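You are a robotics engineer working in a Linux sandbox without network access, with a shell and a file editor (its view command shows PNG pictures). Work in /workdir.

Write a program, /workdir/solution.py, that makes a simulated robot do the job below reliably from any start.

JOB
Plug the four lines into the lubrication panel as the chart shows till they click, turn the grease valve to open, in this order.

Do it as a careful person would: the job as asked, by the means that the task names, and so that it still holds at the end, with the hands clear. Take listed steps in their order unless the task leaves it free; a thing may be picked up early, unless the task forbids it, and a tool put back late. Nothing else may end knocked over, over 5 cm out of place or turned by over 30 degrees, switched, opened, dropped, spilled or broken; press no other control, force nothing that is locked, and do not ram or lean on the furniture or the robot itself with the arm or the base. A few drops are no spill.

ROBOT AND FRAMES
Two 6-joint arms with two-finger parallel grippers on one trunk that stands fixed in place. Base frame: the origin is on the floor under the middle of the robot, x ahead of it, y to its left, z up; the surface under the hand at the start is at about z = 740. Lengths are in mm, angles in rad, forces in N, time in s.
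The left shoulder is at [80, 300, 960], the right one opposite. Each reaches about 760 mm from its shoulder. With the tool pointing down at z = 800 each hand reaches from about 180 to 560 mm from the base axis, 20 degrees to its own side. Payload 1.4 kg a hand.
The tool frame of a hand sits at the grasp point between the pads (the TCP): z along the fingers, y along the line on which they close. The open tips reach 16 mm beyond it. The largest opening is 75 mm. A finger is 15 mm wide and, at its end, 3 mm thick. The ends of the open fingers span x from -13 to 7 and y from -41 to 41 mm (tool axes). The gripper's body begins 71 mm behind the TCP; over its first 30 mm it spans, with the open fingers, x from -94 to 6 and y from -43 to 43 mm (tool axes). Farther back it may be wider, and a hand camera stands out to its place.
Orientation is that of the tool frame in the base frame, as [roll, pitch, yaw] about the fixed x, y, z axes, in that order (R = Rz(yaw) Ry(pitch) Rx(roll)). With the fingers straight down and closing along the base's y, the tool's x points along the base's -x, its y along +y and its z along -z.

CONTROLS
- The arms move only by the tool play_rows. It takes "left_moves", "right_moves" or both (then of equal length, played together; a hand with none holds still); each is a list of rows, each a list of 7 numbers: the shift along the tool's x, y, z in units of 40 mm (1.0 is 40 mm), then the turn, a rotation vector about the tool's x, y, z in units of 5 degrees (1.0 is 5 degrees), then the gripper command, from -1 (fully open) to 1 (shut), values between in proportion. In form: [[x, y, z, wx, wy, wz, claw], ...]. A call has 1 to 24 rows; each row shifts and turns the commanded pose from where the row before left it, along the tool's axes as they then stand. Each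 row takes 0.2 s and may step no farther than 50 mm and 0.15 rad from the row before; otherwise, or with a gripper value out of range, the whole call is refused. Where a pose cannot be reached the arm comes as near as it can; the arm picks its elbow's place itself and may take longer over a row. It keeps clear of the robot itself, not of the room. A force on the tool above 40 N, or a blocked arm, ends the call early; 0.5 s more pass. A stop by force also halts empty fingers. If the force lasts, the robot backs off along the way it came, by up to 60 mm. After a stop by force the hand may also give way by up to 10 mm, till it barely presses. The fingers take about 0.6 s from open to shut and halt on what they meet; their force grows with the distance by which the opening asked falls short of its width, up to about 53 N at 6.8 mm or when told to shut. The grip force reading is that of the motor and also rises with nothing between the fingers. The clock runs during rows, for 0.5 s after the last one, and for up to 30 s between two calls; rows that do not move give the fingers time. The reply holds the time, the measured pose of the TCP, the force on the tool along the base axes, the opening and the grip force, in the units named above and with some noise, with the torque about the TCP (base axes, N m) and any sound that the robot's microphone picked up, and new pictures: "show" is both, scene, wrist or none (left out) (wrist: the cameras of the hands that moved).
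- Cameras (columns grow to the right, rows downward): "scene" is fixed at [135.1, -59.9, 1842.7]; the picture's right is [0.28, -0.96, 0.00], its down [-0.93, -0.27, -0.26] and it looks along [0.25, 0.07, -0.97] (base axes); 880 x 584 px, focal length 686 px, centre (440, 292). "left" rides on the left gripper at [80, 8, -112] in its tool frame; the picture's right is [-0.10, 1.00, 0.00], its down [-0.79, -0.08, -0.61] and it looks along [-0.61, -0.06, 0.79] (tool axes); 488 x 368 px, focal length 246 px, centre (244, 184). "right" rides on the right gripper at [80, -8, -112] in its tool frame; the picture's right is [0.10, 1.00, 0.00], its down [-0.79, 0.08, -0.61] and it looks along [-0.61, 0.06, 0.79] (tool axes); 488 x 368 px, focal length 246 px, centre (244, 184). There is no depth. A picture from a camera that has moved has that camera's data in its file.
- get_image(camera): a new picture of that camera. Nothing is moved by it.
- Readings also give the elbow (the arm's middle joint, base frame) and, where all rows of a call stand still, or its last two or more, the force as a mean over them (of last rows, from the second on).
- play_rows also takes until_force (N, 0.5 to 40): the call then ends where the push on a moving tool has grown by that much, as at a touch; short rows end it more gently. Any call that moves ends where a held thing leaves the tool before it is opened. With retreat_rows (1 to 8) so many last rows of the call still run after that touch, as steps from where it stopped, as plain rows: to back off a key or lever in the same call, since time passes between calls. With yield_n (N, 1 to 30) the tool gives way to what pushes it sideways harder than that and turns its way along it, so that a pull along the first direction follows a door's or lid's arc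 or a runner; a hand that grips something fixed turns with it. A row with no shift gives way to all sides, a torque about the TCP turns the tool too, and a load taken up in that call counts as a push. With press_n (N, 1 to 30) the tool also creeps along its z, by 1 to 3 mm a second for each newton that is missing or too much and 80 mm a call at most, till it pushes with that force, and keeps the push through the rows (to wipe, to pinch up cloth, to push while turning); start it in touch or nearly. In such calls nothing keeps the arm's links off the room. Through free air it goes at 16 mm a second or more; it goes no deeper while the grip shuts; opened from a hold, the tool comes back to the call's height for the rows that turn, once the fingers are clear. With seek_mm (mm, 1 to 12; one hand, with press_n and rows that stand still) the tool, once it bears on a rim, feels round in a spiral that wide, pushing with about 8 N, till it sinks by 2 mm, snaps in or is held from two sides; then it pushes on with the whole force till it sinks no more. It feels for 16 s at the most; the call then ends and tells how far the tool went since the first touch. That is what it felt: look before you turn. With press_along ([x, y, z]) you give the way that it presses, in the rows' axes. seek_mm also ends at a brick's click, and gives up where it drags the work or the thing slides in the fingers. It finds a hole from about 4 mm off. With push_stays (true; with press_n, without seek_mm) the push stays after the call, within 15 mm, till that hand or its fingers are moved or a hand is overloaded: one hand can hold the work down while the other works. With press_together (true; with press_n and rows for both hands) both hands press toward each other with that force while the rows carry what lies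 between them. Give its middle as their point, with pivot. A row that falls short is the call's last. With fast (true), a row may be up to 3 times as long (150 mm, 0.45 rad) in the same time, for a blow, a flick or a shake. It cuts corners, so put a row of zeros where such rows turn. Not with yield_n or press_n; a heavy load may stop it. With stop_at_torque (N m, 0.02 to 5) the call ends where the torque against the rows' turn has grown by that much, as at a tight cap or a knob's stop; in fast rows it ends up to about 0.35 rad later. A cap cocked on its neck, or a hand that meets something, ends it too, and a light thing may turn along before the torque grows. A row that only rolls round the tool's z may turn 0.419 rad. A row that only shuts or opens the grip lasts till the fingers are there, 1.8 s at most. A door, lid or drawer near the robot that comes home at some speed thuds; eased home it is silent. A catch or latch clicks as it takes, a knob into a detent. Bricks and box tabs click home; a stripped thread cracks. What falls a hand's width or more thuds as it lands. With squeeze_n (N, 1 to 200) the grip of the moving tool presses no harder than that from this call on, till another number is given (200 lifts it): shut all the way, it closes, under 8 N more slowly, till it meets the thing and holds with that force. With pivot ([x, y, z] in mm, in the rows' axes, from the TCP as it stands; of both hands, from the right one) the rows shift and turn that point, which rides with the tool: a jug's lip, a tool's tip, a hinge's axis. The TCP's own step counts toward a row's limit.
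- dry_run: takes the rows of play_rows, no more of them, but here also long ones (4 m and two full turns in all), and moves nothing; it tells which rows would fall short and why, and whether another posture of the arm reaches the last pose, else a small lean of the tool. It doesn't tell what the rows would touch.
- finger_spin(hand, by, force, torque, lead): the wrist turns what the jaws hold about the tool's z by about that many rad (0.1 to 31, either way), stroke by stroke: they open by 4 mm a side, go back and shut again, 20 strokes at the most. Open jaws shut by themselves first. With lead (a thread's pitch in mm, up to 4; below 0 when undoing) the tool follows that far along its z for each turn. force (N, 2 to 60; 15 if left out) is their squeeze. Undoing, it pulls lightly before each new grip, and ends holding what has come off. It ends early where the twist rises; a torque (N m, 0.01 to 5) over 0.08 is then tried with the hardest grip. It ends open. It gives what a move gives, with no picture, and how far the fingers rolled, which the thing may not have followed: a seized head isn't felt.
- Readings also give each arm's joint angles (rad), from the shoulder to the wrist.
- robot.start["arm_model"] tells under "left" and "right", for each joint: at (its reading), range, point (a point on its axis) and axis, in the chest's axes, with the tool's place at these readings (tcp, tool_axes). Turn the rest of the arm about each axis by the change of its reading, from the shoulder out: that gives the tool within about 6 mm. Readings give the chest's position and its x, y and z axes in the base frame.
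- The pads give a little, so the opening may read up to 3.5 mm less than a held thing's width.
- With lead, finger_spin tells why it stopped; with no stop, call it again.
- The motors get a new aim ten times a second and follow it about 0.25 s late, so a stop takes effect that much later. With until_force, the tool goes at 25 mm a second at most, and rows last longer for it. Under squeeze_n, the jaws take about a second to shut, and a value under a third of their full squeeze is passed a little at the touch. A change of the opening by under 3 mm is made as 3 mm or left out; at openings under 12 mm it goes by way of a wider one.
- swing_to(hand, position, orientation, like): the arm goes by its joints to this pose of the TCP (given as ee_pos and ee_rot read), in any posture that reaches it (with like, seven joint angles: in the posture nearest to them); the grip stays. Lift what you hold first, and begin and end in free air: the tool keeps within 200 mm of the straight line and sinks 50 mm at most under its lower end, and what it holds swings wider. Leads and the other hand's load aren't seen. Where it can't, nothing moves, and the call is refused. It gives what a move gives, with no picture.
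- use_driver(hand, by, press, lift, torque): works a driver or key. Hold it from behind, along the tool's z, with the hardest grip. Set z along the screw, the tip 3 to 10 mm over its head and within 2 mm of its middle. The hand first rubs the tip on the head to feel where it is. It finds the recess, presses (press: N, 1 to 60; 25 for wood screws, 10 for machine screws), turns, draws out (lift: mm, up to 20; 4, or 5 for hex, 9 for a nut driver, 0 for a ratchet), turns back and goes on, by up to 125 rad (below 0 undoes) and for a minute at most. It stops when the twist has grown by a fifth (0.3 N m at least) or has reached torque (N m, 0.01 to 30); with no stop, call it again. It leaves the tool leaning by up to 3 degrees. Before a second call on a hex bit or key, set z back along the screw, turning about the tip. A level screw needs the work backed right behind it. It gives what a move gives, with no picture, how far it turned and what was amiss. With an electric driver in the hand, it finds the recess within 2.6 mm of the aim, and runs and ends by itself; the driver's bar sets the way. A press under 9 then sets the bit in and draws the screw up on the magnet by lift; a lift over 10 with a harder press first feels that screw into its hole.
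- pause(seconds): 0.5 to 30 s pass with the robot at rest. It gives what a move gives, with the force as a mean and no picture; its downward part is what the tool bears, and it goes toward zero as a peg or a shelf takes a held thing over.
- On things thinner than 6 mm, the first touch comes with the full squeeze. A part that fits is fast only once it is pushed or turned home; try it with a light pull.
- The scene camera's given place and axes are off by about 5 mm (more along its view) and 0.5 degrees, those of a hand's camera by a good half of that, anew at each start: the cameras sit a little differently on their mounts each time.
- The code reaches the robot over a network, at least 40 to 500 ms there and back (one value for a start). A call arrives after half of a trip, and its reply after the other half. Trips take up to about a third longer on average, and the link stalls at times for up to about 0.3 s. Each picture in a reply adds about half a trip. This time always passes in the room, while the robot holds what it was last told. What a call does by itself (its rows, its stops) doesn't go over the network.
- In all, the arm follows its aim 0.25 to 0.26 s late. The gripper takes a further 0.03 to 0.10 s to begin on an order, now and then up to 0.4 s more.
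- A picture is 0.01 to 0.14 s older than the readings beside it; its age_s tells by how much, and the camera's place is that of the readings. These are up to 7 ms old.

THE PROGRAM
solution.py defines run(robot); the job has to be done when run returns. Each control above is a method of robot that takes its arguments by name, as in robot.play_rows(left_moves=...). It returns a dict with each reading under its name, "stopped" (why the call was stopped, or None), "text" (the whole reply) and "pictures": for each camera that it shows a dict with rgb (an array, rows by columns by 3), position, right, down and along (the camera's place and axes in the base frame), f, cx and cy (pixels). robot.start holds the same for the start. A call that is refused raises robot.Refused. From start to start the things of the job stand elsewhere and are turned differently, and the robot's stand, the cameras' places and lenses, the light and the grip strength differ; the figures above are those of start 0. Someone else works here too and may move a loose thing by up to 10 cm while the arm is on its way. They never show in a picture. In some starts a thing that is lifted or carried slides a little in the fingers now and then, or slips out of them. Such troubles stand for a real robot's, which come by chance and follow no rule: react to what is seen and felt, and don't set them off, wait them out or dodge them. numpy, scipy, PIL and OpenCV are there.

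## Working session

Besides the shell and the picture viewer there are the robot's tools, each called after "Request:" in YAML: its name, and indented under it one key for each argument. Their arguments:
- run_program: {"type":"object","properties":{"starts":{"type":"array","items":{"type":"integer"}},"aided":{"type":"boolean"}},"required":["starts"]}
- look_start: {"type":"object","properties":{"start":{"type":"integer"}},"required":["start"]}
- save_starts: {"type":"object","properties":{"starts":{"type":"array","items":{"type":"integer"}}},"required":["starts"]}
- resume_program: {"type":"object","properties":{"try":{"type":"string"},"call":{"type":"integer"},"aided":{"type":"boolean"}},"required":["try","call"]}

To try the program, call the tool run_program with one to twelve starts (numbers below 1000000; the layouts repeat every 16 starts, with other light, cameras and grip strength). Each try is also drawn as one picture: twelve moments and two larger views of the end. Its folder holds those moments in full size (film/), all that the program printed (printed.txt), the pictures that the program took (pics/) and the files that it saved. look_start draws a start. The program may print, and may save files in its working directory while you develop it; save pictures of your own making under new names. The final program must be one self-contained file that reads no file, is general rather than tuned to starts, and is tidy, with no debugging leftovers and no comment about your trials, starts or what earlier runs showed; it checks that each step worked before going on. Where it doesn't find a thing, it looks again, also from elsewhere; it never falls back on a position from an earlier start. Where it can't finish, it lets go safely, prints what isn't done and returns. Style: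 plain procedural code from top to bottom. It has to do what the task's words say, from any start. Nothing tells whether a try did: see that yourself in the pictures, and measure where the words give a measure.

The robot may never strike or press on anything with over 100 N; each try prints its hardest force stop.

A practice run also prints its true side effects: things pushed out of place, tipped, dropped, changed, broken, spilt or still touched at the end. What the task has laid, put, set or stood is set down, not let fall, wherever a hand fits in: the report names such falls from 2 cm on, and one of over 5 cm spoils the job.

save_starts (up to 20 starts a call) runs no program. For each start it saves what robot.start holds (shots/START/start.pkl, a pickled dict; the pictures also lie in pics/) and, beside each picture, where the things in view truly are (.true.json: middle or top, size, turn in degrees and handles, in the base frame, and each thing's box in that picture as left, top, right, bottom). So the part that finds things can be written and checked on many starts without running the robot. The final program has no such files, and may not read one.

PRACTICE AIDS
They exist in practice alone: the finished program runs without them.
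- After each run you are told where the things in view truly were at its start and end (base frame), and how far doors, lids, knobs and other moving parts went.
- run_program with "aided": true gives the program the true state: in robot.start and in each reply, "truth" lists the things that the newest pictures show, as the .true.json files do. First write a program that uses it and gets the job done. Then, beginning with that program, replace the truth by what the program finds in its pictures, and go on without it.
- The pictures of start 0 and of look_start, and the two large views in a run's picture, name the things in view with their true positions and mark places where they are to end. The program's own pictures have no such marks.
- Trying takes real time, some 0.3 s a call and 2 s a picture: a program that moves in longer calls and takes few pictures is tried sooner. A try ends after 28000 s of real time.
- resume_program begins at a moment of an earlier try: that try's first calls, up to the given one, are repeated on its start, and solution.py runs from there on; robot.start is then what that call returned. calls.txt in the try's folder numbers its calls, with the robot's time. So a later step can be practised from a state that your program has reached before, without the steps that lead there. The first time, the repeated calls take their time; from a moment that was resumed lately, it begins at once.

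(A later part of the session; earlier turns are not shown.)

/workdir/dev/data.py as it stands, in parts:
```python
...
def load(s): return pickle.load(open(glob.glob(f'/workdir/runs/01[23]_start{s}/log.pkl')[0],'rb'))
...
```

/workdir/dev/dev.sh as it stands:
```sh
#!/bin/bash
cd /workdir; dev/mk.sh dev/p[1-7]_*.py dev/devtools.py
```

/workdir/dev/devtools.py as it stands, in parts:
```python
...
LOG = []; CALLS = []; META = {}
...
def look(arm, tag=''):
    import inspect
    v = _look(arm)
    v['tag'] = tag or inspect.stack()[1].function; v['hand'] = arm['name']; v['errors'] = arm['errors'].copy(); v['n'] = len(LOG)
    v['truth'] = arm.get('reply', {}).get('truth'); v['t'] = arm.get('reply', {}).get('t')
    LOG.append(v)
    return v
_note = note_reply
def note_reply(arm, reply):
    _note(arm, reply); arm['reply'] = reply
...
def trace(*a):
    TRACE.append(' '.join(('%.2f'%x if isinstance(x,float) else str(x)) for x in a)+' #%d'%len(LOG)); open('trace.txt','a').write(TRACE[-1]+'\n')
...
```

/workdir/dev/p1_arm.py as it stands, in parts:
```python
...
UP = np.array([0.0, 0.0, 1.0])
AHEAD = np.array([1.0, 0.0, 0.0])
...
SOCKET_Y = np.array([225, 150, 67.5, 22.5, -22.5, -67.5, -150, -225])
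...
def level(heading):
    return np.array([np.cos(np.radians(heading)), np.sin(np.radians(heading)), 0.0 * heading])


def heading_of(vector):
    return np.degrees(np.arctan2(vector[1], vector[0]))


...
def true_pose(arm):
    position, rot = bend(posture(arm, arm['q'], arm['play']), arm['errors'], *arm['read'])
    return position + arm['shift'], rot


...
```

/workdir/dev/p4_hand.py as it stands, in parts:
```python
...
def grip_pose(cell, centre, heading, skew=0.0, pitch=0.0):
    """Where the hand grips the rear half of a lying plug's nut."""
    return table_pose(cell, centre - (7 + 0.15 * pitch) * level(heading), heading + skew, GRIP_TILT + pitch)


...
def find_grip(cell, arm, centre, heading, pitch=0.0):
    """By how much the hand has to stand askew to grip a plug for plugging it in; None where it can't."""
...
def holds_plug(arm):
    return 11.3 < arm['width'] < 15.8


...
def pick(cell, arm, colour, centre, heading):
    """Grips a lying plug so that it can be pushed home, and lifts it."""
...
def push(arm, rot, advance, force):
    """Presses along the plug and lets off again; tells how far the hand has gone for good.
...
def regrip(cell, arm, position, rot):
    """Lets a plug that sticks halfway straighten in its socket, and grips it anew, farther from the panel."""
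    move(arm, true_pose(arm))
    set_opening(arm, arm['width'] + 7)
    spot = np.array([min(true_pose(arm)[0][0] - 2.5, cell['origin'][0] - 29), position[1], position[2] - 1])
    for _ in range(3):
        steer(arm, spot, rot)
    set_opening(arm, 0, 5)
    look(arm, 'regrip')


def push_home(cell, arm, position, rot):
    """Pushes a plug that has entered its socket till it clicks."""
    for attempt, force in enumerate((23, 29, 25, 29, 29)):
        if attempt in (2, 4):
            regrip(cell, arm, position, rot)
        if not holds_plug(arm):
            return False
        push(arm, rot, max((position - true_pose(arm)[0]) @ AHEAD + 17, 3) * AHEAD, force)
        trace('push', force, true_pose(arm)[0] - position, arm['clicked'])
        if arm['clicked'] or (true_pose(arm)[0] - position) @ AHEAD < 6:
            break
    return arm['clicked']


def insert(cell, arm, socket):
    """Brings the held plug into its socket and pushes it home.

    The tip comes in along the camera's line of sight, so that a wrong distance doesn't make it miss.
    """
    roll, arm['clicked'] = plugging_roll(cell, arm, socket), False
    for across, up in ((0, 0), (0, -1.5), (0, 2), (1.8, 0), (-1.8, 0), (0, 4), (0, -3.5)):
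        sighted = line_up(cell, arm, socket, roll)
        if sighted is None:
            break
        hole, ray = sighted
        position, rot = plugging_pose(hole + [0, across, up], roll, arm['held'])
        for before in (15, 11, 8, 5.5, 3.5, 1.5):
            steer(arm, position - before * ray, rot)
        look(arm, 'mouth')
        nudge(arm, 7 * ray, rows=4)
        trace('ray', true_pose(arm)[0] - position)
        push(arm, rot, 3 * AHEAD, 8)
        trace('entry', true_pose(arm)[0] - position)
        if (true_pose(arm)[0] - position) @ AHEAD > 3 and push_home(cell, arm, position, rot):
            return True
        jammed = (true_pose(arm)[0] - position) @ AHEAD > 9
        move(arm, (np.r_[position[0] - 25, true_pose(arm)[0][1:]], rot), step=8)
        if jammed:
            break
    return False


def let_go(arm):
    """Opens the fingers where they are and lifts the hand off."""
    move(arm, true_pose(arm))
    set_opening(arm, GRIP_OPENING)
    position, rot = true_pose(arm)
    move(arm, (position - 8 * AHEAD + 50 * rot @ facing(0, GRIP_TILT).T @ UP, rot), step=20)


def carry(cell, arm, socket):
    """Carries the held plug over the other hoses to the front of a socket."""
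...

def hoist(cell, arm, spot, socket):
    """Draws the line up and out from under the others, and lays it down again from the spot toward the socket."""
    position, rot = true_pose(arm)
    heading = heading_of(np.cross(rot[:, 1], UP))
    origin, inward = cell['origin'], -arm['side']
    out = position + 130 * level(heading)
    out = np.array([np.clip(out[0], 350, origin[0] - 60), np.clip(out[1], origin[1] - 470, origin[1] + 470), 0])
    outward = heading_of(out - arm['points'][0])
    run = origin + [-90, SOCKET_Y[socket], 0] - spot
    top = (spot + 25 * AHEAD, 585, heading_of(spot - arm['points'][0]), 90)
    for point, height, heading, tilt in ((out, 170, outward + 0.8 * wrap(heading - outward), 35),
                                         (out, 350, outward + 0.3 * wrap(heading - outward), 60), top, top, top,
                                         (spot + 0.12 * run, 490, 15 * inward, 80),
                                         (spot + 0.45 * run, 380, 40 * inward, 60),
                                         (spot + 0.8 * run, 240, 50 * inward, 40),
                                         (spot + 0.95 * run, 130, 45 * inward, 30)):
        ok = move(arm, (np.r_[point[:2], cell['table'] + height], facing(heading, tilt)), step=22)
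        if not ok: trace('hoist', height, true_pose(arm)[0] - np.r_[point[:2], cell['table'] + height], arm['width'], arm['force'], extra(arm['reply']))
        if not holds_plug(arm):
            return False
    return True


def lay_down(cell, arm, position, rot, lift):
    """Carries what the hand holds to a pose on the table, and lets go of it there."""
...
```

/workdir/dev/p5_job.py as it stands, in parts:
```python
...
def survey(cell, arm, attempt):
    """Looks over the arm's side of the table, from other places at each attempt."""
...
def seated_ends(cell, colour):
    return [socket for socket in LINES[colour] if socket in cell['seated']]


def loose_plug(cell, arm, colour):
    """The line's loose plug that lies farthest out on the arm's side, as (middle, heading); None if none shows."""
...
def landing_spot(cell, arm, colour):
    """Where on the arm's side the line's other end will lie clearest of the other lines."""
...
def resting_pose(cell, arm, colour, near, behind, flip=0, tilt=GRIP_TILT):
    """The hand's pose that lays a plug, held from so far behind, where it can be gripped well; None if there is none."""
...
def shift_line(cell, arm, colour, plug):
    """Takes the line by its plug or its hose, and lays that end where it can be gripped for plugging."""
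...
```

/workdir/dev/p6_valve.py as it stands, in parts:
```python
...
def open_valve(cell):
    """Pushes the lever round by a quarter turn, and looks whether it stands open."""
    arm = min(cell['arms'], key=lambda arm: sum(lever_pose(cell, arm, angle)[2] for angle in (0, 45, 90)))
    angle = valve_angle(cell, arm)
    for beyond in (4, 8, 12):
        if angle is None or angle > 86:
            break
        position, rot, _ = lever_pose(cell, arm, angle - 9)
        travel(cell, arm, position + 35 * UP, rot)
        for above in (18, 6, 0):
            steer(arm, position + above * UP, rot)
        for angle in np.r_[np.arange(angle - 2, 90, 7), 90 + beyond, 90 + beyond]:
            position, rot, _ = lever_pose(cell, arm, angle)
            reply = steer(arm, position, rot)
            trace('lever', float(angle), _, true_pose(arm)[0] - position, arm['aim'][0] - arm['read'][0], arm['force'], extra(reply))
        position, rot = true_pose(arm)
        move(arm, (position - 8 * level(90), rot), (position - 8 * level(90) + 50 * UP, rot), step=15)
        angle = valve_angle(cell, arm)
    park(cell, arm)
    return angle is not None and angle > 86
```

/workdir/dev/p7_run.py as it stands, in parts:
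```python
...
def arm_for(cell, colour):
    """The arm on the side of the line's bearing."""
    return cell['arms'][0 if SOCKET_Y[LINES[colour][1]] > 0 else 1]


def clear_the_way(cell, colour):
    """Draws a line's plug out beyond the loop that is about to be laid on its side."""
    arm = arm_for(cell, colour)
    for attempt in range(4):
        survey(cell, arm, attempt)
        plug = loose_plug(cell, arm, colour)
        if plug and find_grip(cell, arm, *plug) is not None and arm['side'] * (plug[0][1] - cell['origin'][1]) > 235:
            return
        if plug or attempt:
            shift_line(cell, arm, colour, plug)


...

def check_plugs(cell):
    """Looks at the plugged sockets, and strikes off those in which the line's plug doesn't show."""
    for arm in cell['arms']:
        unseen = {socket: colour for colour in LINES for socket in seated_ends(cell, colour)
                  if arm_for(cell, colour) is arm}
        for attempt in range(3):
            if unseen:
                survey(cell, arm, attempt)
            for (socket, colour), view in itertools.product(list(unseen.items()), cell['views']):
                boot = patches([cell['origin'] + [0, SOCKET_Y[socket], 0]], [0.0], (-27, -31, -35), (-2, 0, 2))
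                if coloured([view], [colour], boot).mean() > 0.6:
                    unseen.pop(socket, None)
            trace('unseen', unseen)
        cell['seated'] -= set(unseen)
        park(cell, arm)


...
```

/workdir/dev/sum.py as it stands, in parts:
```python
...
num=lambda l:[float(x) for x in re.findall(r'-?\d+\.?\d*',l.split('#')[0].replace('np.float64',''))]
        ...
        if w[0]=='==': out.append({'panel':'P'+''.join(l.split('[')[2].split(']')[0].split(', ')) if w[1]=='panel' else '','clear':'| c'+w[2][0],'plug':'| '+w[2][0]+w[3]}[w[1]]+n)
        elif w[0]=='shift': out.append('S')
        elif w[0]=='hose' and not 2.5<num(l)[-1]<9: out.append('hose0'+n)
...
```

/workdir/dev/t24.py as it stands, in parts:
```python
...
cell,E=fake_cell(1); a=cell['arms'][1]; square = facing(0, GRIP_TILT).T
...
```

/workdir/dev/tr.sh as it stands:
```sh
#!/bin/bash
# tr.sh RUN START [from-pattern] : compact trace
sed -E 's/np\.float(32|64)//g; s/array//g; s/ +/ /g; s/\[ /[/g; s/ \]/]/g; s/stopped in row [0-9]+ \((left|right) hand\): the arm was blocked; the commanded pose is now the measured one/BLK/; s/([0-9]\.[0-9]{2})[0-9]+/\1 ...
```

```bash
cd /workdir; ls runs | tr '\n' ' '; python3 dev/sum.py 022 2>&1 | cut -c1-400; cat dev/data.py
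```

```text
002_start0 003_start0 003_start1 003_start11 003_start14 003_start2 003_start5 003_start6 003_start9 004_start0 005_start0 006_start0 007_start0 008_start0 009_start0 010_start0 011_start0 012_start0 012_start1 012_start2 012_start3 012_start4 012_start5 012_start6 012_start7 013_start10 013_start11 013_start12 013_start13 013_start14 013_start15 013_start8 013_start9 014_start0 015_start2 015_start7 016_start2 016_start7 017_start0 017_start1 017_start2 017_start4 017_start6 017_start9 018_start1 018_start14 018_start2 018_start3 018_start4 018_start5 018_start7 018_start9 021_start1 021_start102 021_start104 021_start106 021_start107 021_start108 021_start109 021_start111 021_start112 021_start2 021_start3 021_start5 022_start102 022_start106 022_start108 022_start111 022_start112 022_start2 022_start3 022_start5 102 P77#14 | cy#14 S runs0#21 S runs0#26 S hose0#30 | r2#30 G G e9 p14 ! | r1#40 S G e12 ! | cb#51 | g5#54 G e9 ! | g6#61 G e10 ! | b3#68 G e8 ! | b7#75 G G e9 ! | y4#85
106 P77#14 | cy#14 S | r2#21 G e9 ! | r1#28 G e11 ! | cb#35 S | g5#42 G e-0 e10 ! | g6#51 S G e1 e11 ! | b3#64 G e8 ! | b7#71 G e10 ! | y4#78 G e8 ! | y0#85 S G e10 ! v-2 v89
    stops: []
108 P77#14 | cy#14 | r2#17 S hose0#21 S byplug15#24 G e11 ! | r1#31 G e11 ! | cb#38 | g5#41 G e9 ! | g6#48 G e8 ! | b3#55 G e8 ! | b7#62 G e10 ! | y4#69 G e10 ! | y0#76 G e13 ! v-2 v85 v86
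    stops: [(48, 'mouth', 'force')]
111 P77#14 | cy#14 S | r2#21 S byplug15#24 G DROP170#29 G e11 ! | r1#36 G e10 ! | cb#43 S | g5#50 G e1 e11 ! | g6#59 G G e12 ! | b3#71 G G e10 ! | b7#87 G e1 e1 e10 ! | y4#98 G e9 ! | y0#105 G G e11 ! v-4 v89
    stops: [(29, 'pick', 'left'), (59, 'mouth', 'force'), (64, 'pick', 'left'), (80, 'line_', 'force'), (105, 'mouth', 'force'), (109, 'look_', 'left')]
112 P77#14 | cy#14 | r2#17 G e7 ! | r1#24 crowd#28 S byplug13#31 G e13 ! | cb#38 S | g5#45 G e-1 e8 ! | g6#54 S G e9 ! | b3#65 G e6 ! | b7#72 G e10 ! | y4#79 G e10 ! | y0#86 G e2 e2 e7 ! v-3 v91
    stops: []
2 P77#14 | cy#14 S | r2#21 S G e11 ! | r1#32 S G e11 ! | cb#43 | g5#46 S hose0#50 S byplug14#53 G e9 ! | g6#60 S pitch4#68 G e3 p3 e3 p4 e3 p4 e3 p4 e4 p-3 e3 p-7 e4 p4 G e6 p10 p5 e2 e10 ! | b3#94 G e10 ! | b7#101 S G e10 ! | y4#112 S G e9 ! | y0#127 G e7 ! v-4 v90
    stops: [(79, 'mouth', 'force'), (81, 'mouth', 'force')]
3 P77#14 | cy#14 S byplug19#17 | r2#20 G e10 ! | r1#27 S G e7 ! | cb#38 S | g5#45 G e9 ! | g6#52 G e10 ! | b3#59 G e10 ! | b7#66 G e9 ! | y4#73 G e10 ! | y0#80 G e10 ! v-4 v85 v87 v86
    stops: []
5 P77#14 | cy#14 | r2#17 S hose0#21 S G e8 ! | r1#32 G e10 ! | cb#39 | g5#42 G e10 ! | g6#49 G e1 e10 ! | b3#58 G e10 ! | b7#65 G e8 ! | y4#72 G e6 ! | y0#79 G e8 ! v-3 v87
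    stops: [(72, 'mouth', 'force')]
import pickle,glob,numpy as np
def load(s): return pickle.load(open(glob.glob(f'/workdir/runs/01[23]_start{s}/log.pkl')[0],'rb'))
def rc(s): return pickle.load(open(f'/workdir/dev/rc{s}.pkl','rb'))
def true_plugs(E):
    """(colour, centre, direction) in the calibrated frame"""
    off=E['origin']-E['piv']+[70,0,32]; out=[]
    for T in [t for t in E['truth'] if t['name'].endswith('grease line')]:
        col=T['name'].split()[0]
        for t in E['truth']:
            if t['name']==col+' line plug':
                c=np.array(t['centre']); e=min((np.array(k) for k in T['corners']),key=lambda k:np.linalg.norm(k-c)); d=(c-e)/np.linalg.norm(c-e)
                out.append((col,c+off,d))
    return out
```

```bash
cd /workdir; ls shots | tr '\n' ' '; ls shots/6 shots/6/pics; python3 - <<'E'
import json
T=json.load(open('/workdir/shots/6/pics/000_scene.true.json'))
T=T if isinstance(T,list) else T.get('things',T)
for t in T: print({k:v for k,v in t.items() if k in('name','centre','corners','middle','top')})
E
```

```text
0 1 10 101 102 103 104 105 106 107 108 109 11 110 111 112 113 114 115 116 117 118 119 12 120 121 122 123 124 125 126 127 128 129 13 130 131 132 133 134 135 136 137 138 139 14 140 15 2 3 4 5 6 7 8 9 shots/6:
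pics
start.pkl

shots/6/pics:
000_left.json
000_left.png
000_left.true.json
000_right.json
000_right.png
000_right.true.json
000_scene.json
000_scene.png
000_scene.true.json
{'name': 'red grease line', 'centre': [440.0, 32.0, 744.0], 'corners': [[442.0, -198.0, 747.0], [434.0, 262.0, 747.0], [434.0, 262.0, 747.0], [442.0, -198.0, 747.0]]}
{'name': 'red line plug', 'centre': [434.0, 286.0, 747.0]}
{'name': 'red line plug', 'centre': [442.0, -222.0, 747.0]}
{'name': 'yellow grease line', 'centre': [412.0, -113.0, 770.0], 'corners': [[517.0, 45.0, 812.0], [447.0, 22.0, 810.0], [420.0, -325.0, 747.0], [420.0, -325.0, 747.0]]}
{'name': 'yellow line plug', 'centre': [540.0, 51.0, 808.0]}
{'name': 'yellow line plug', 'centre': [425.0, -349.0, 747.0]}
{'name': 'blue grease line', 'centre': [360.0, -40.0, 744.0], 'corners': [[371.0, -270.0, 747.0], [349.0, 189.0, 747.0], [349.0, 189.0, 747.0], [371.0, -270.0, 747.0]]}
{'name': 'blue line plug', 'centre': [348.0, 213.0, 747.0]}
{'name': 'blue line plug', 'centre': [372.0, -294.0, 747.0]}
{'name': 'green grease line', 'centre': [288.0, -14.0, 744.0], 'corners': [[290.0, -244.0, 747.0], [287.0, 216.0, 747.0], [287.0, 216.0, 747.0], [290.0, -244.0, 747.0]]}
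{'name': 'green line plug', 'centre': [287.0, 240.0, 747.0]}
{'name': 'green line plug', 'centre': [290.0, -268.0, 747.0]}
{'name': 'grease valve', 'centre': [540.0, -83.0, 826.0]}
{'name': 'grease line chart', 'centre': [718.0, -62.0, 873.0]}
```

```bash
cd /workdir; python3 - <<'E'
import cv2,numpy as np
ims=[cv2.imread(f'/workdir/shots/{s}/pics/000_scene.png') for s in range(16)]
ims=[cv2.resize(i[60:460,120:800],None,fx=.72,fy=.72,interpolation=cv2.INTER_AREA) for i in ims]
for k,i in enumerate(ims): cv2.putText(i,str(k),(5,22),0,.8,(0,0,255),2)
cv2.imwrite('/workdir/v/a.png',np.vstack([np.hstack(ims[k:k+4]) for k in range(0,16,4)]))
E
```

```text
(no output)
```

View /workdir/v/a.png

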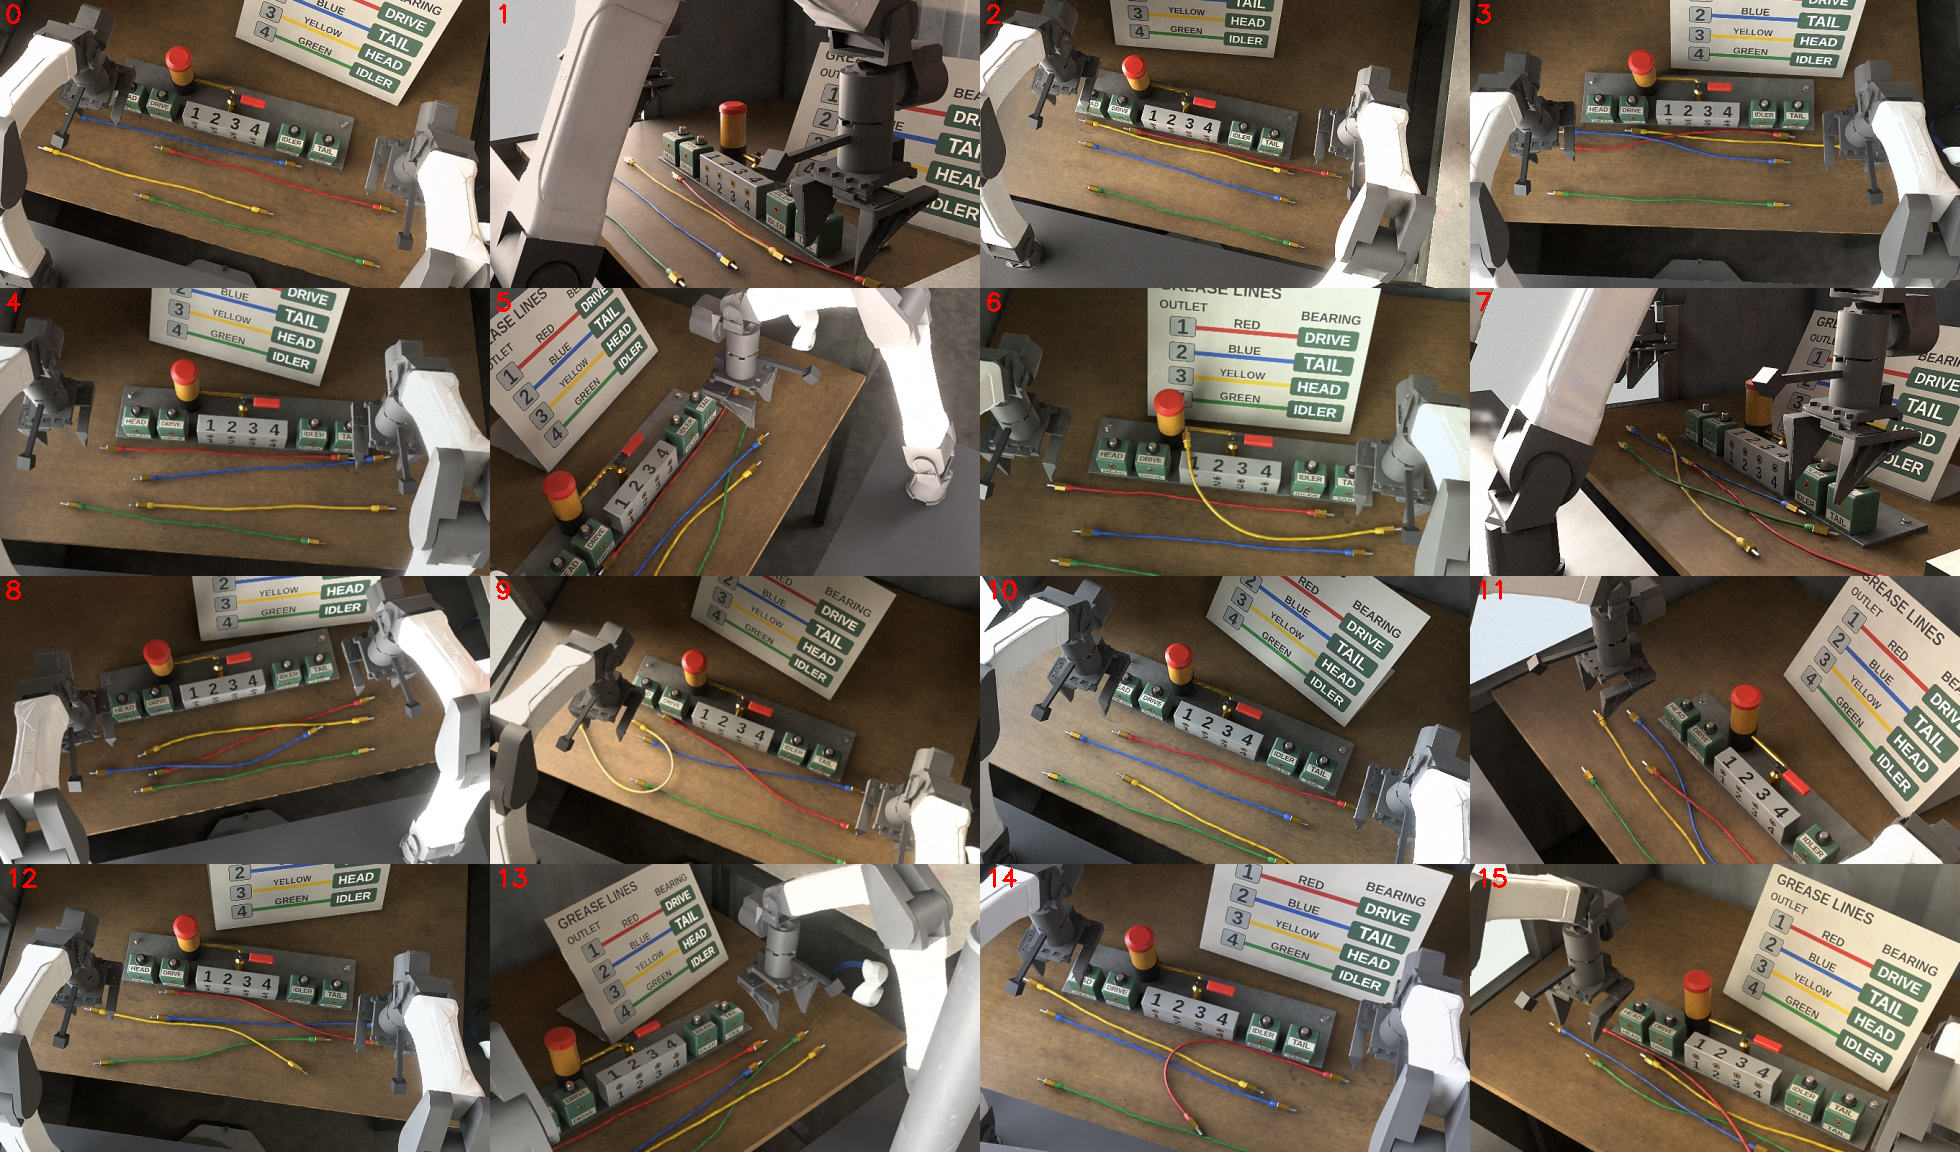

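```bash
cd /workdir; dev/tr.sh 022 102 | sed -n 1,22p | cut -c1-420; cat > dev/t27.py <<'E'
exec(open('/workdir/dev/lib.py').read())
for d in sorted(glob.glob('/workdir/runs/%s_start*'%sys.argv[1])):
    if not glob.glob(d+'/log.pkl'): continue
    L,M=pickle.load(open(d+'/log.pkl','rb')); piv=None; H={}
    for i,v in enumerate(L):
        for t in v['truth'] or []:
            if 'valve' in t['name'] and piv is None: piv=np.array(t['centre']); 
    for i,v in enumerate(L):
        for t in v['truth'] or []:
            if 'plug' in t['name'] and abs(t['centre'][2]-790)<4 and t['centre'][0]>piv[0]-92:
                k=int(np.argmin(np.abs(SOCKET_Y-(t['centre'][1]-piv[1]-43))))
                e='%.0f'%(t['centre'][0]-piv[0]+80)
                if not H.setdefault(k,[]) or H[k][-1]!=e: H[k].append(e)
    print(d.split('start')[1],' | '.join('%d:%s'%(k,','.join(H[k][-4:])) for k in sorted(H)))
E
python3 dev/t27.py 022; grep -h '^push' runs/02[12]_start*/trace.txt | grep True | awk '{gsub(/[\[\]]/," "); print $2,$3}' | sort -k2 -n | awk '{printf "%s:%.0f ",$1,$2}'
```

```text
== panel True [-3.78 -5.44 -4.43] [7, 7] #14; 
== clear yellow; rest [-70. 330. 85.]; shift yellow [-82.5 -45.] 72.00 180 (15, 0) 160; runs 0; rest [-70. 330. 85.]; shift yellow [-87.5 -65.] 78.00 180 (25, 0) 160; runs 0; rest [-70. 330. 85.]; shift yellow [-62.5 -17.5] 48.00 0 (5, 0) 160; runs 1; hose (5, 0) 1.51 0.40 #30; 
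== plug red 2 128.50 #30; 
seen red 2.05 [-32.11 -178.09] -91.90 #33; 
seen red 2.02 [-36.95 328.85] 90.33; close 1.92 [2.72 -1.62] 0.10 0 crowd 0.00; touch 1.40 0.00; width 14.40; held [21.74 -0.16 -8.82] 0.11; close 1.92 [-15.57 0.34] 6.91 0 crowd 0.00; close 1.95 [-0.94 0.58] -0.05 0 crowd 0.00; touch 1.64 0.00; width 14.40; held [12.82 1.11 -11.48] 0.35; land [-110. 390.] 0.00 #38; 
line [12.27 0.4 -12.06] 0.34 1 14.40; ray [2.05 -0.22 -1.21]; entry [9.15 0.22 -1.01]; push 23 [13.62 0.65 -0.81] False; push 29 [14.14 1.07 0.24] True #40; 
== plug red 1 221.20 #40; 
seen red 2.14 [-170.71 327.29] 32.54; rest [-115. 350. 70.]; shift red [-200. 310.] 36.00 0 (5, 0) 34.15; runs 2; hose (5, 0) 3.87 4.80 #44; 
seen red 2.03 [-109.36 353.46] 52.30; close 2.01 [3.57 -0.06] -0.06 0 crowd 0.00; touch 2.51 0.00; width 14.40; held [11.92 1.21 -12.35] 0.40 #49; 
line [11.95 0.65 -12.66] 0.36 1 14.40; ray [3.74 -0.01 -1.06]; entry [11.74 0.15 -1.37]; push 23 [17.21 -0.57 -0.7] True #51; 
== clear blue #51; 
seen blue 2.12 [-99.44 -255.26] -86.54 #54; 
== plug green 5 318.80 #54; 
seen green 2.09 [-180.83 -226.66] -89.71; close 2.10 [1.17 -0.31] 1.08 0 crowd 0.00; touch 2.35 0.00; width 14.40; held [12.17 0.45 -12.44] 0.46; land [-110. 390.] 0.00 #59; 
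line [13.09 -0.05 -12.34] 0.37 1 14.40; ray [3.11 0.63 0.34]; entry [9.48 0.83 -0.21]; push 23 [15.11 0.63 -0.41] True #61; 
== plug green 6 388.30 #61; 
seen green 2.13 [-109.57 -392.5] -37.10; close 1.90 [2.32 0.35] 0.30 0 crowd 0.00; touch 1.94 0.00; width 14.40; held [12.52 0.38 -11.71] 0.41 #66; 
line [13.02 0.39 -11.69] 0.42 1 14.40; ray [2.16 0.62 0.38]; entry [10.05 0.88 0.07]; push 23 [15.23 1.01 -0.17] True #68; 
== plug blue 3 436.90 #68; 
seen blue 2.11 [-99.2 -254.73] -86.79; close 2.08 [1.8 -0.] -0.60 0 crowd 0.00; touch 1.90 0.00; width 14.40; held [12.7 0.37 -12.42] 0.50; land [-110. 390.] 0.00 #73; 
line [12.8 -0.05 -12.83] 0.36 1 14.40; ray [1.9 0.3 0.03]; entry [8.2 0.59 -0.07]; push 23 [13.46 0.72 -0.21] True #75; 
106 0:0 | 1:0 | 2:0 | 3:0 | 4:0 | 5:0 | 6:0 | 7:0
108 0:0 | 1:0 | 2:0 | 3:0 | 4:0 | 5:0 | 6:0 | 7:0
111 0:0 | 1:0 | 2:0 | 3:0 | 4:0 | 5:0 | 6:0 | 7:0
112 0:0 | 1:0 | 2:0 | 3:0 | 4:0 | 5:0 | 6:0 | 7:0
2 0:0 | 1:0 | 2:0 | 3:0 | 4:0 | 5:0 | 6:0 | 7:0
3 0:0 | 1:0 | 2:0 | 3:0 | 4:0 | 5:0 | 6:0 | 7:0
5 0:0 | 1:-1 | 2:0 | 3:0 | 4:0 | 5:0 | 6:0 | 7:0
23:12 23:12 23:13 23:13 23:13 23:13 23:13 23:13 23:14 23:14 23:14 23:14 23:14 23:14 23:14 23:14 23:14 23:14 23:14 23:14 29:14 23:14 23:14 23:14 23:14 23:14 23:15 23:15 23:15 23:15 23:15 23:15 23:15 23:15 23:15 23:15 23:15 23:15 23:15 23:15 23:15 23:15 23:15 23:15 23:15 23:15 23:15 23:15 23:15 23:16 23:16 23:16 23:16 23:16 23:16 23:16 23:16 23:16 23:16 23:16 23:16 23:16 23:16 23:16 23:16 23:16 23:16 23:16 23:16 23:16 23:16 23:16 23:16 23:16 23:16 23:16 23:16 23:16 23:16 23:16 23:16 23:16 23:16 23:16 23:16 23:16 23:16 23:16 23:16 23:16 23:16 23:16 23:16 23:17 23:17 23:17 23:17 23:17 23:17 23:17 23:17 23:17 23:17 23:17 23:17 23:17 23:17 23:17 23:17 23:17 23:17 23:17 23:17 23:17 23:17 23:17 23:18 23:18 23:18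 23:18 23:18 23:18 23:18 23:18 23:19 25:19 23:19 23:20 23:20 
```

```bash
cd /workdir; cp -r dev /tmp/dev_bak_022; python3 - <<'E'
import re
def sub(f,a,b):
    s=open(f).read(); assert s.count(a)==1,(f,a,s.count(a)); open(f,'w').write(s.replace(a,b))
# 1 memory
sub('dev/devtools.py',"    LOG.append(v)\n    return v","    LOG.append(v)\n    for old in LOG[:-14]:\n        for k in ('colours','edges','clear'): old.pop(k,None)\n    return v")
# 2 valve
sub('dev/p6_valve.py',"for beyond in (4, 8, 12):\n        if angle is None or angle > 86:","for beyond in (7, 11, 14):\n        if angle is None or angle > 86:")
sub('dev/p6_valve.py',"return angle is not None and angle > 86","return angle is not None and angle > 82")
# 3 seat
sub('dev/p4_hand.py',"centre - (7 + 0.15 * pitch)","centre - (8 + 0.15 * pitch)")
sub('dev/p4_hand.py','''    """Lets a plug that sticks halfway straighten in its socket, and grips it anew, farther from the panel."""''','''    """Lets a plug straighten in its socket, and grips it anew, farther from the panel."""''')
sub('dev/p4_hand.py','''    """Pushes a plug that has entered its socket till it clicks."""''','''    """Pushes a plug that has entered its socket till it clicks, and then once more to seat it fully."""''')
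sub('dev/p4_hand.py','''            break
    return arm['clicked']
''','''            break
    if arm['clicked']:
        regrip(cell, arm, position, rot)
        seat = push(arm, rot, 2 * AHEAD, 14)
        trace('seat', seat, arm['width'])
    return arm['clicked']
''')
# 4 offsets
sub('dev/p4_hand.py',"((0, 0), (0, -1.5), (0, 2), (1.8, 0), (-1.8, 0), (0, 4), (0, -3.5))","((0, 0), (0, -1.5), (0, 2), (0, 4), (1.8, 0), (-1.8, 0), (0, 6.5), (0, -3.5))")
# 5 hoist
sub('dev/p4_hand.py','''def hoist(cell, arm, spot, socket):
    """Draws the line up and out from under the others, and lays it down again from the spot toward the socket."""
    position, rot = true_pose(arm)
    heading = heading_of(np.cross(rot[:, 1], UP))
    origin, inward = cell['origin'], -arm['side']
    out = position + 130 * level(heading)
''','''def hoist(cell, arm, spot, goal, draw):
    """Draws the line out from under the others, lifts it clear, and lowers it again from the spot toward the goal."""
    position, rot = true_pose(arm)
    heading = heading_of(np.cross(rot[:, 1], UP))
    origin, run, way = cell['origin'], goal - spot, np.sign(goal[1] - spot[1])
    out = position + draw * level(heading)
''')
sub('dev/p4_hand.py',"    run = origin + [-90, SOCKET_Y[socket], 0] - spot\n","")
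s=open('dev/p4_hand.py').read(); open('dev/p4_hand.py','w').write(s.replace("* inward","* way"))
s=open('dev/p7_run.py').read()
a=s.index('def clear_the_way'); b=s.index('def check_plugs')
s=s[:a]+'''def set_aside(cell, arm, colour, plug):
    """Lays the held plug down on the arm's side."""
    lay_down(cell, arm, *(resting_pose(cell, arm, colour, plug[0], 8) or grip_pose(cell, *plug)), 90)


def lay_across(cell, arm, colour):
    """Lifts a line by its far end and lays it along the table, for when its near end can't be got at."""
    origin, side = cell['origin'], arm['side']
    plug = take_plug(cell, arm, colour, 4)
    spot = np.array([max(origin[0] - 130, 330), side * max(side * origin[1] - 130, -150), cell['table']])
    if plug and hoist(cell, arm, spot, origin + [-110, side * 330, 0], 0):
        set_aside(cell, arm, colour, plug)


def bring_out(cell, arm, colour, plug, missed):
    """Moves a line whose plug doesn't show or can't be gripped, after two misses with the other arm's help."""
    if missed == 2 and arm is arm_for(cell, colour) and not seated_ends(cell, colour):
        trace('across')
        lay_across(cell, next(other for other in cell['arms'] if other is not arm), colour)
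        return False
    return bool(plug or missed) and shift_line(cell, arm, colour, plug)


def clear_the_way(cell, colour):
    """Draws a line's plug out beyond the loop that is about to be laid on its side."""
    arm, missed = arm_for(cell, colour), 0
    for _ in range(6):
        survey(cell, arm, missed)
        plug = loose_plug(cell, arm, colour)
        if plug and find_grip(cell, arm, *plug) is not None and arm['side'] * (plug[0][1] - cell['origin'][1]) > 235:
            return
        missed += not bring_out(cell, arm, colour, plug, missed)


def take_plug(cell, arm, colour, attempts):
    """Picks up a loose plug of the line, and tells how it lay; None if that fails."""
    missed, awkward = 0, []
    for _ in range(attempts):
        survey(cell, arm, missed)
        plug = loose_plug(cell, arm, colour)
        if plug is None or find_grip(cell, arm, *plug) is None or any(np.linalg.norm(plug[0] - spot) < 15
                                                                       for spot in awkward):
            missed += not bring_out(cell, arm, colour, plug, missed)
            awkward = []
        elif pick(cell, arm, colour, *plug):
            return plug
        else:
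            awkward.append(plug[0])
    return None


def plug_in(cell, colour, socket):
    """Finds a loose plug of the line and pushes it home in the socket."""
    arm, front = arm_for(cell, colour), cell['origin'] + [-90, SOCKET_Y[socket], 0]
    for _ in range(6):
        plug = take_plug(cell, arm, colour, 8)
        if plug is None:
            return False
        if ((seated_ends(cell, colour) or hoist(cell, arm, landing_spot(cell, arm, colour), front, 130))
                and carry(cell, arm, socket) and insert(cell, arm, socket)):
            let_go(arm)
            cell['seated'].add(socket)
            return True
        if holds_plug(arm):
            set_aside(cell, arm, colour, plug)
    return False


'''+s[b:]
open('dev/p7_run.py','w').write(s)
sub('dev/sum.py',"        elif w[0]=='shift':","        elif w[0]=='across': out.append('ACROSS'+n)\n        elif w[0]=='seat' and not (-1.5<num(l)[0]<2.5 and 11.3<num(l)[1]<15.8): out.append('seat%s/%s'%(w[1],w[2])+n)\n        elif w[0]=='shift':")
E
dev/dev.sh
```

```text
1397 solution.py
```

Request:
run_program:
  starts: [6,102,118,109,110,105]
  aided: true

```text
start 6: the program ran to its end; ended at 926 s after 595 calls; force stops 0; side effects: none; picture: runs/023_start6/film.png
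truly, at the start (base frame, mm): red grease line middle [440.0, 32.0, 744.0]; red line plug middle [434.0, 286.0, 747.0], turned 95.0 degrees; red line plug middle [442.0, -222.0, 747.0], turned 83.0 degrees; yellow grease line middle [412.0, -113.0, 770.0]; yellow line plug middle [540.0, 51.0, 808.0], turned 106.0 degrees; yellow line plug middle [425.0, -349.0, 747.0], turned 12.0 degrees; blue grease line middle [360.0, -40.0, 744.0]; blue line plug middle [348.0, 213.0, 747.0], turned 91.0 degrees; blue line plug middle [372.0, -294.0, 747.0], turned 92.0 degrees; green grease line middle [288.0, -14.0, 744.0]; green line plug middle [287.0, 240.0, 747.0], turned 92.0 degrees; green line plug middle [290.0, -268.0, 747.0], turned 91.0 degrees; grease valve middle [540.0, -83.0, 826.0], turned to 0.0 degrees (shut 0.0, open 90.0); grease line chart middle [718.0, -62.0, 873.0], turned -89.0 degrees
truly, at the end (base frame, mm): red grease line middle [329.0, 67.0, 766.0]; red line plug middle [460.0, 27.0, 790.0], turned -6.0 degrees; red line plug middle [460.0, 110.0, 790.0], turned -162.0 degrees; yellow grease line middle [338.0, 62.0, 772.0]; yellow line plug middle [460.0, -62.0, 790.0], turned 89.0 degrees; yellow line plug middle [460.0, 185.0, 790.0], turned 91.0 degrees; blue grease line middle [338.0, -144.0, 771.0]; blue line plug middle [460.0, -265.0, 790.0], turned 30.0 degrees; blue line plug middle [460.0, -18.0, 790.0], turned 143.0 degrees; green grease line middle [329.0, -144.0, 766.0]; green line plug middle [460.0, -190.0, 790.0], turned 13.0 degrees; green line plug middle [460.0, -107.0, 790.0], turned 106.0 degrees; grease valve middle [583.0, -40.0, 826.0], turned to 90.0 degrees (shut 0.0, open 90.0); safety goggles middle [500.0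, -730.0, 672.0], turned -60.0 degrees
truly, parts that move: grease valve turns from 0 (shut) to 90 (open) degrees: 0 at the start, 0 to 90 on the way, 90 at the end
All four lines are plugged in and the valve is open.

start 102: the program ran to its end; ended at 1093 s after 749 calls; force stops 1, the hardest at 40 N; side effects: none; picture: runs/023_start102/film.png
truly, at the start (base frame, mm): red grease line middle [440.0, 32.0, 744.0]; red line plug middle [434.0, 286.0, 747.0], turned 95.0 degrees; red line plug middle [442.0, -222.0, 747.0], turned 83.0 degrees; yellow grease line middle [412.0, -113.0, 770.0]; yellow line plug middle [540.0, 51.0, 808.0], turned 106.0 degrees; yellow line plug middle [425.0, -349.0, 747.0], turned 12.0 degrees; blue grease line middle [360.0, -40.0, 744.0]; blue line plug middle [348.0, 213.0, 747.0], turned 91.0 degrees; blue line plug middle [372.0, -294.0, 747.0], turned 92.0 degrees; green grease line middle [288.0, -14.0, 744.0]; green line plug middle [287.0, 240.0, 747.0], turned 92.0 degrees; green line plug middle [290.0, -268.0, 747.0], turned 91.0 degrees; grease valve middle [540.0, -83.0, 826.0], turned to 0.0 degrees (shut 0.0, open 90.0); grease line chart middle [718.0, -62.0, 873.0], turned -89.0 degrees
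truly, at the end (base frame, mm): red grease line middle [330.0, 72.0, 767.0]; red line plug middle [460.0, 27.0, 790.0], turned 76.0 degrees; red line plug middle [460.0, 110.0, 790.0], turned 91.0 degrees; yellow grease line middle [341.0, 69.0, 773.0]; yellow line plug middle [460.0, -62.0, 790.0], turned 88.0 degrees; yellow line plug middle [460.0, 185.0, 790.0], turned 90.0 degrees; blue grease line middle [338.0, -142.0, 771.0]; blue line plug middle [460.0, -265.0, 790.0], turned 51.0 degrees; blue line plug middle [460.0, -18.0, 790.0], turned 121.0 degrees; green grease line middle [329.0, -145.0, 765.0]; green line plug middle [460.0, -190.0, 790.0], turned 1.0 degrees; green line plug middle [460.0, -107.0, 790.0], turned 140.0 degrees; grease valve middle [583.0, -40.0, 826.0], turned to 90.0 degrees (shut 0.0, open 90.0); safety goggles middle [500.0, -730.0, 672.0], turned -60.0 degrees
truly, parts that move: grease valve turns from 0 (shut) to 90 (open) degrees: 0 at the start, 0 to 90 on the way, 90 at the end
All four lines are plugged in and the valve is open.

start 118: the program ran to its end; ended at 1093 s after 714 calls; force stops 2, the hardest at 40 N; side effects: none; picture: runs/023_start118/film.png
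truly, at the start (base frame, mm): red grease line middle [440.0, 32.0, 744.0]; red line plug middle [434.0, 286.0, 747.0], turned 95.0 degrees; red line plug middle [442.0, -222.0, 747.0], turned 83.0 degrees; yellow grease line middle [412.0, -113.0, 770.0]; yellow line plug middle [540.0, 51.0, 808.0], turned 106.0 degrees; yellow line plug middle [425.0, -349.0, 747.0], turned 12.0 degrees; blue grease line middle [360.0, -40.0, 744.0]; blue line plug middle [348.0, 213.0, 747.0], turned 91.0 degrees; blue line plug middle [372.0, -294.0, 747.0], turned 92.0 degrees; green grease line middle [288.0, -14.0, 744.0]; green line plug middle [287.0, 240.0, 747.0], turned 92.0 degrees; green line plug middle [290.0, -268.0, 747.0], turned 91.0 degrees; grease valve middle [540.0, -83.0, 826.0], turned to 0.0 degrees (shut 0.0, open 90.0); grease line chart middle [718.0, -62.0, 873.0], turned -89.0 degrees
truly, at the end (base frame, mm): red grease line middle [329.0, 67.0, 766.0]; red line plug middle [460.0, 27.0, 790.0], turned 62.0 degrees; red line plug middle [460.0, 110.0, 790.0], turned 112.0 degrees; yellow grease line middle [338.0, 61.0, 773.0]; yellow line plug middle [460.0, -63.0, 790.0], turned 90.0 degrees; yellow line plug middle [460.0, 185.0, 790.0], turned 91.0 degrees; blue grease line middle [339.0, -143.0, 771.0]; blue line plug middle [460.0, -265.0, 790.0], turned 59.0 degrees; blue line plug middle [460.0, -18.0, 790.0], turned 97.0 degrees; green grease line middle [329.0, -145.0, 766.0]; green line plug middle [460.0, -190.0, 790.0], turned 74.0 degrees; green line plug middle [460.0, -107.0, 790.0], turned 131.0 degrees; grease valve middle [583.0, -40.0, 826.0], turned to 90.0 degrees (shut 0.0, open 90.0); safety goggles middle [500.0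, -730.0, 672.0], turned -60.0 degrees
truly, parts that move: grease valve turns from 0 (shut) to 90 (open) degrees: 0 at the start, 0 to 90 on the way, 90 at the end
All four lines are plugged in and the valve is open.

start 109: the program ran to its end; ended at 1287 s after 943 calls; force stops 1, the hardest at 40 N; side effects: none; picture: runs/023_start109/film.png
truly, at the start (base frame, mm): red grease line middle [486.0, -37.0, 744.0]; red line plug middle [502.0, 216.0, 747.0], turned 88.0 degrees; red line plug middle [470.0, -291.0, 747.0], turned 78.0 degrees; yellow grease line middle [379.0, -127.0, 745.0]; yellow line plug middle [380.0, 127.0, 747.0], turned 116.0 degrees; yellow line plug middle [376.0, -380.0, 747.0], turned 92.0 degrees; blue grease line middle [406.0, 15.0, 744.0]; blue line plug middle [387.0, 268.0, 747.0], turned 94.0 degrees; blue line plug middle [425.0, -238.0, 747.0], turned 90.0 degrees; green grease line middle [377.0, -140.0, 744.0]; green line plug middle [328.0, 107.0, 747.0], turned 56.0 degrees; green line plug middle [431.0, -385.0, 747.0], turned 55.0 degrees; grease valve middle [590.0, -83.0, 826.0], turned to 0.0 degrees (shut 0.0, open 90.0); grease line chart middle [813.0, -226.0, 873.0], turned -77.0 degrees
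truly, at the end (base frame, mm): red grease line middle [392.0, 112.0, 768.0]; red line plug middle [509.0, 28.0, 790.0], turned -86.0 degrees; red line plug middle [510.0, 110.0, 790.0], turned -119.0 degrees; yellow grease line middle [392.0, 73.0, 772.0]; yellow line plug middle [510.0, -62.0, 790.0], turned -89.0 degrees; yellow line plug middle [510.0, 185.0, 790.0], turned -178.0 degrees; blue grease line middle [388.0, -143.0, 771.0]; blue line plug middle [510.0, -265.0, 790.0], turned 24.0 degrees; blue line plug middle [510.0, -18.0, 790.0], turned 116.0 degrees; green grease line middle [379.0, -145.0, 765.0]; green line plug middle [510.0, -190.0, 790.0], turned -53.0 degrees; green line plug middle [510.0, -107.0, 790.0], turned 115.0 degrees; grease valve middle [633.0, -40.0, 826.0], turned to 90.0 degrees (shut 0.0, open 90.0); safety goggles middle [550.0, -730.0, 672.0], turned -60.0 degrees
truly, parts that move: grease valve turns from 0 (shut) to 90 (open) degrees: 0 at the start, 0 to 90 on the way, 90 at the end
All four lines are plugged in and the valve is open.

start 110: the program ran to its end; ended at 1060 s after 671 calls; force stops 0; side effects: none; picture: runs/023_start110/film.png
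truly, at the start (base frame, mm): red grease line middle [374.0, -33.0, 746.0]; red line plug middle [237.0, -13.0, 747.0], turned 147.0 degrees; red line plug middle [410.0, -251.0, 747.0], turned 179.0 degrees; yellow grease line middle [376.0, 153.0, 744.0]; yellow line plug middle [419.0, 404.0, 747.0], turned 80.0 degrees; yellow line plug middle [340.0, -98.0, 747.0], turned 74.0 degrees; blue grease line middle [342.0, 86.0, 744.0]; blue line plug middle [365.0, 339.0, 747.0], turned 84.0 degrees; blue line plug middle [321.0, -167.0, 747.0], turned 83.0 degrees; green grease line middle [220.0, 28.0, 744.0]; green line plug middle [228.0, 282.0, 747.0], turned 101.0 degrees; green line plug middle [216.0, -226.0, 747.0], turned 91.0 degrees; grease valve middle [490.0, 17.0, 826.0], turned to 0.0 degrees (shut 0.0, open 90.0); grease line chart middle [693.0, -117.0, 873.0], turned -93.0 degrees; safety goggles middle [450.0, -630.0, 672.0], turned -60.0 degrees
truly, at the end (base frame, mm): red grease line middle [282.0, 163.0, 766.0]; red line plug middle [410.0, 127.0, 790.0], turned -89.0 degrees; red line plug middle [410.0, 210.0, 790.0], turned -90.0 degrees; yellow grease line middle [288.0, 163.0, 772.0]; yellow line plug middle [410.0, 38.0, 790.0], turned -38.0 degrees; yellow line plug middle [410.0, 285.0, 790.0], turned -118.0 degrees; blue grease line middle [289.0, -44.0, 771.0]; blue line plug middle [410.0, -165.0, 790.0], turned 89.0 degrees; blue line plug middle [410.0, 82.0, 790.0], turned 163.0 degrees; green grease line middle [279.0, -43.0, 765.0]; green line plug middle [410.0, -90.0, 790.0], turned 88.0 degrees; green line plug middle [410.0, -7.0, 790.0], turned 161.0 degrees; grease valve middle [533.0, 60.0, 826.0], turned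 to 90.0 degrees (shut 0.0, open 90.0); safety goggles middle [450.0, -630.0, 672.0], turned -60.0 degrees
truly, parts that move: grease valve turns from 0 (shut) to 90 (open) degrees: 0 at the start, 0 to 90 on the way, 90 at the end
All four lines are plugged in and the valve is open.

start 105: the program ran to its end; ended at 948 s after 526 calls; force stops 0; side effects: none; picture: runs/023_start105/film.png
truly, at the start (base frame, mm): red grease line middle [461.0, -28.0, 745.0]; red line plug middle [511.0, 220.0, 747.0], turned 99.0 degrees; red line plug middle [426.0, -278.0, 747.0], turned 127.0 degrees; yellow grease line middle [378.0, 248.0, 748.0]; yellow line plug middle [472.0, 282.0, 747.0], turned -12.0 degrees; yellow line plug middle [426.0, 420.0, 747.0], turned -39.0 degrees; blue grease line middle [471.0, -11.0, 744.0]; blue line plug middle [443.0, 241.0, 747.0], turned 76.0 degrees; blue line plug middle [515.0, -260.0, 747.0], turned 74.0 degrees; green grease line middle [343.0, -42.0, 744.0]; green line plug middle [342.0, 212.0, 747.0], turned 81.0 degrees; green line plug middle [346.0, -296.0, 747.0], turned 90.0 degrees; grease valve middle [590.0, 17.0, 826.0], turned to 0.0 degrees (shut 0.0, open 90.0); safety goggles middle [550.0, -630.0, 672.0], turned -60.0 degrees
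truly, at the end (base frame, mm): red grease line middle [379.0, 165.0, 766.0]; red line plug middle [510.0, 127.0, 790.0], turned 72.0 degrees; red line plug middle [510.0, 210.0, 790.0], turned -142.0 degrees; yellow grease line middle [388.0, 163.0, 772.0]; yellow line plug middle [510.0, 285.0, 790.0], turned -89.0 degrees; yellow line plug middle [510.0, 37.0, 790.0], turned -90.0 degrees; blue grease line middle [389.0, -43.0, 771.0]; blue line plug middle [510.0, -165.0, 790.0], turned 56.0 degrees; blue line plug middle [510.0, 82.0, 790.0], turned -92.0 degrees; green grease line middle [379.0, -44.0, 765.0]; green line plug middle [510.0, -90.0, 790.0], turned 64.0 degrees; green line plug middle [510.0, -7.0, 790.0], turned -152.0 degrees; grease valve middle [633.0, 60.0, 826.0], turned to 90.0 degrees (shut 0.0, open 90.0); safety goggles middle [550.0, -630.0, 672.0], turned -60.0 degrees
truly, parts that move: grease valve turns from 0 (shut) to 90 (open) degrees: 0 at the start, 0 to 90 on the way, 90 at the end
All four lines are plugged in and the valve is open.
```

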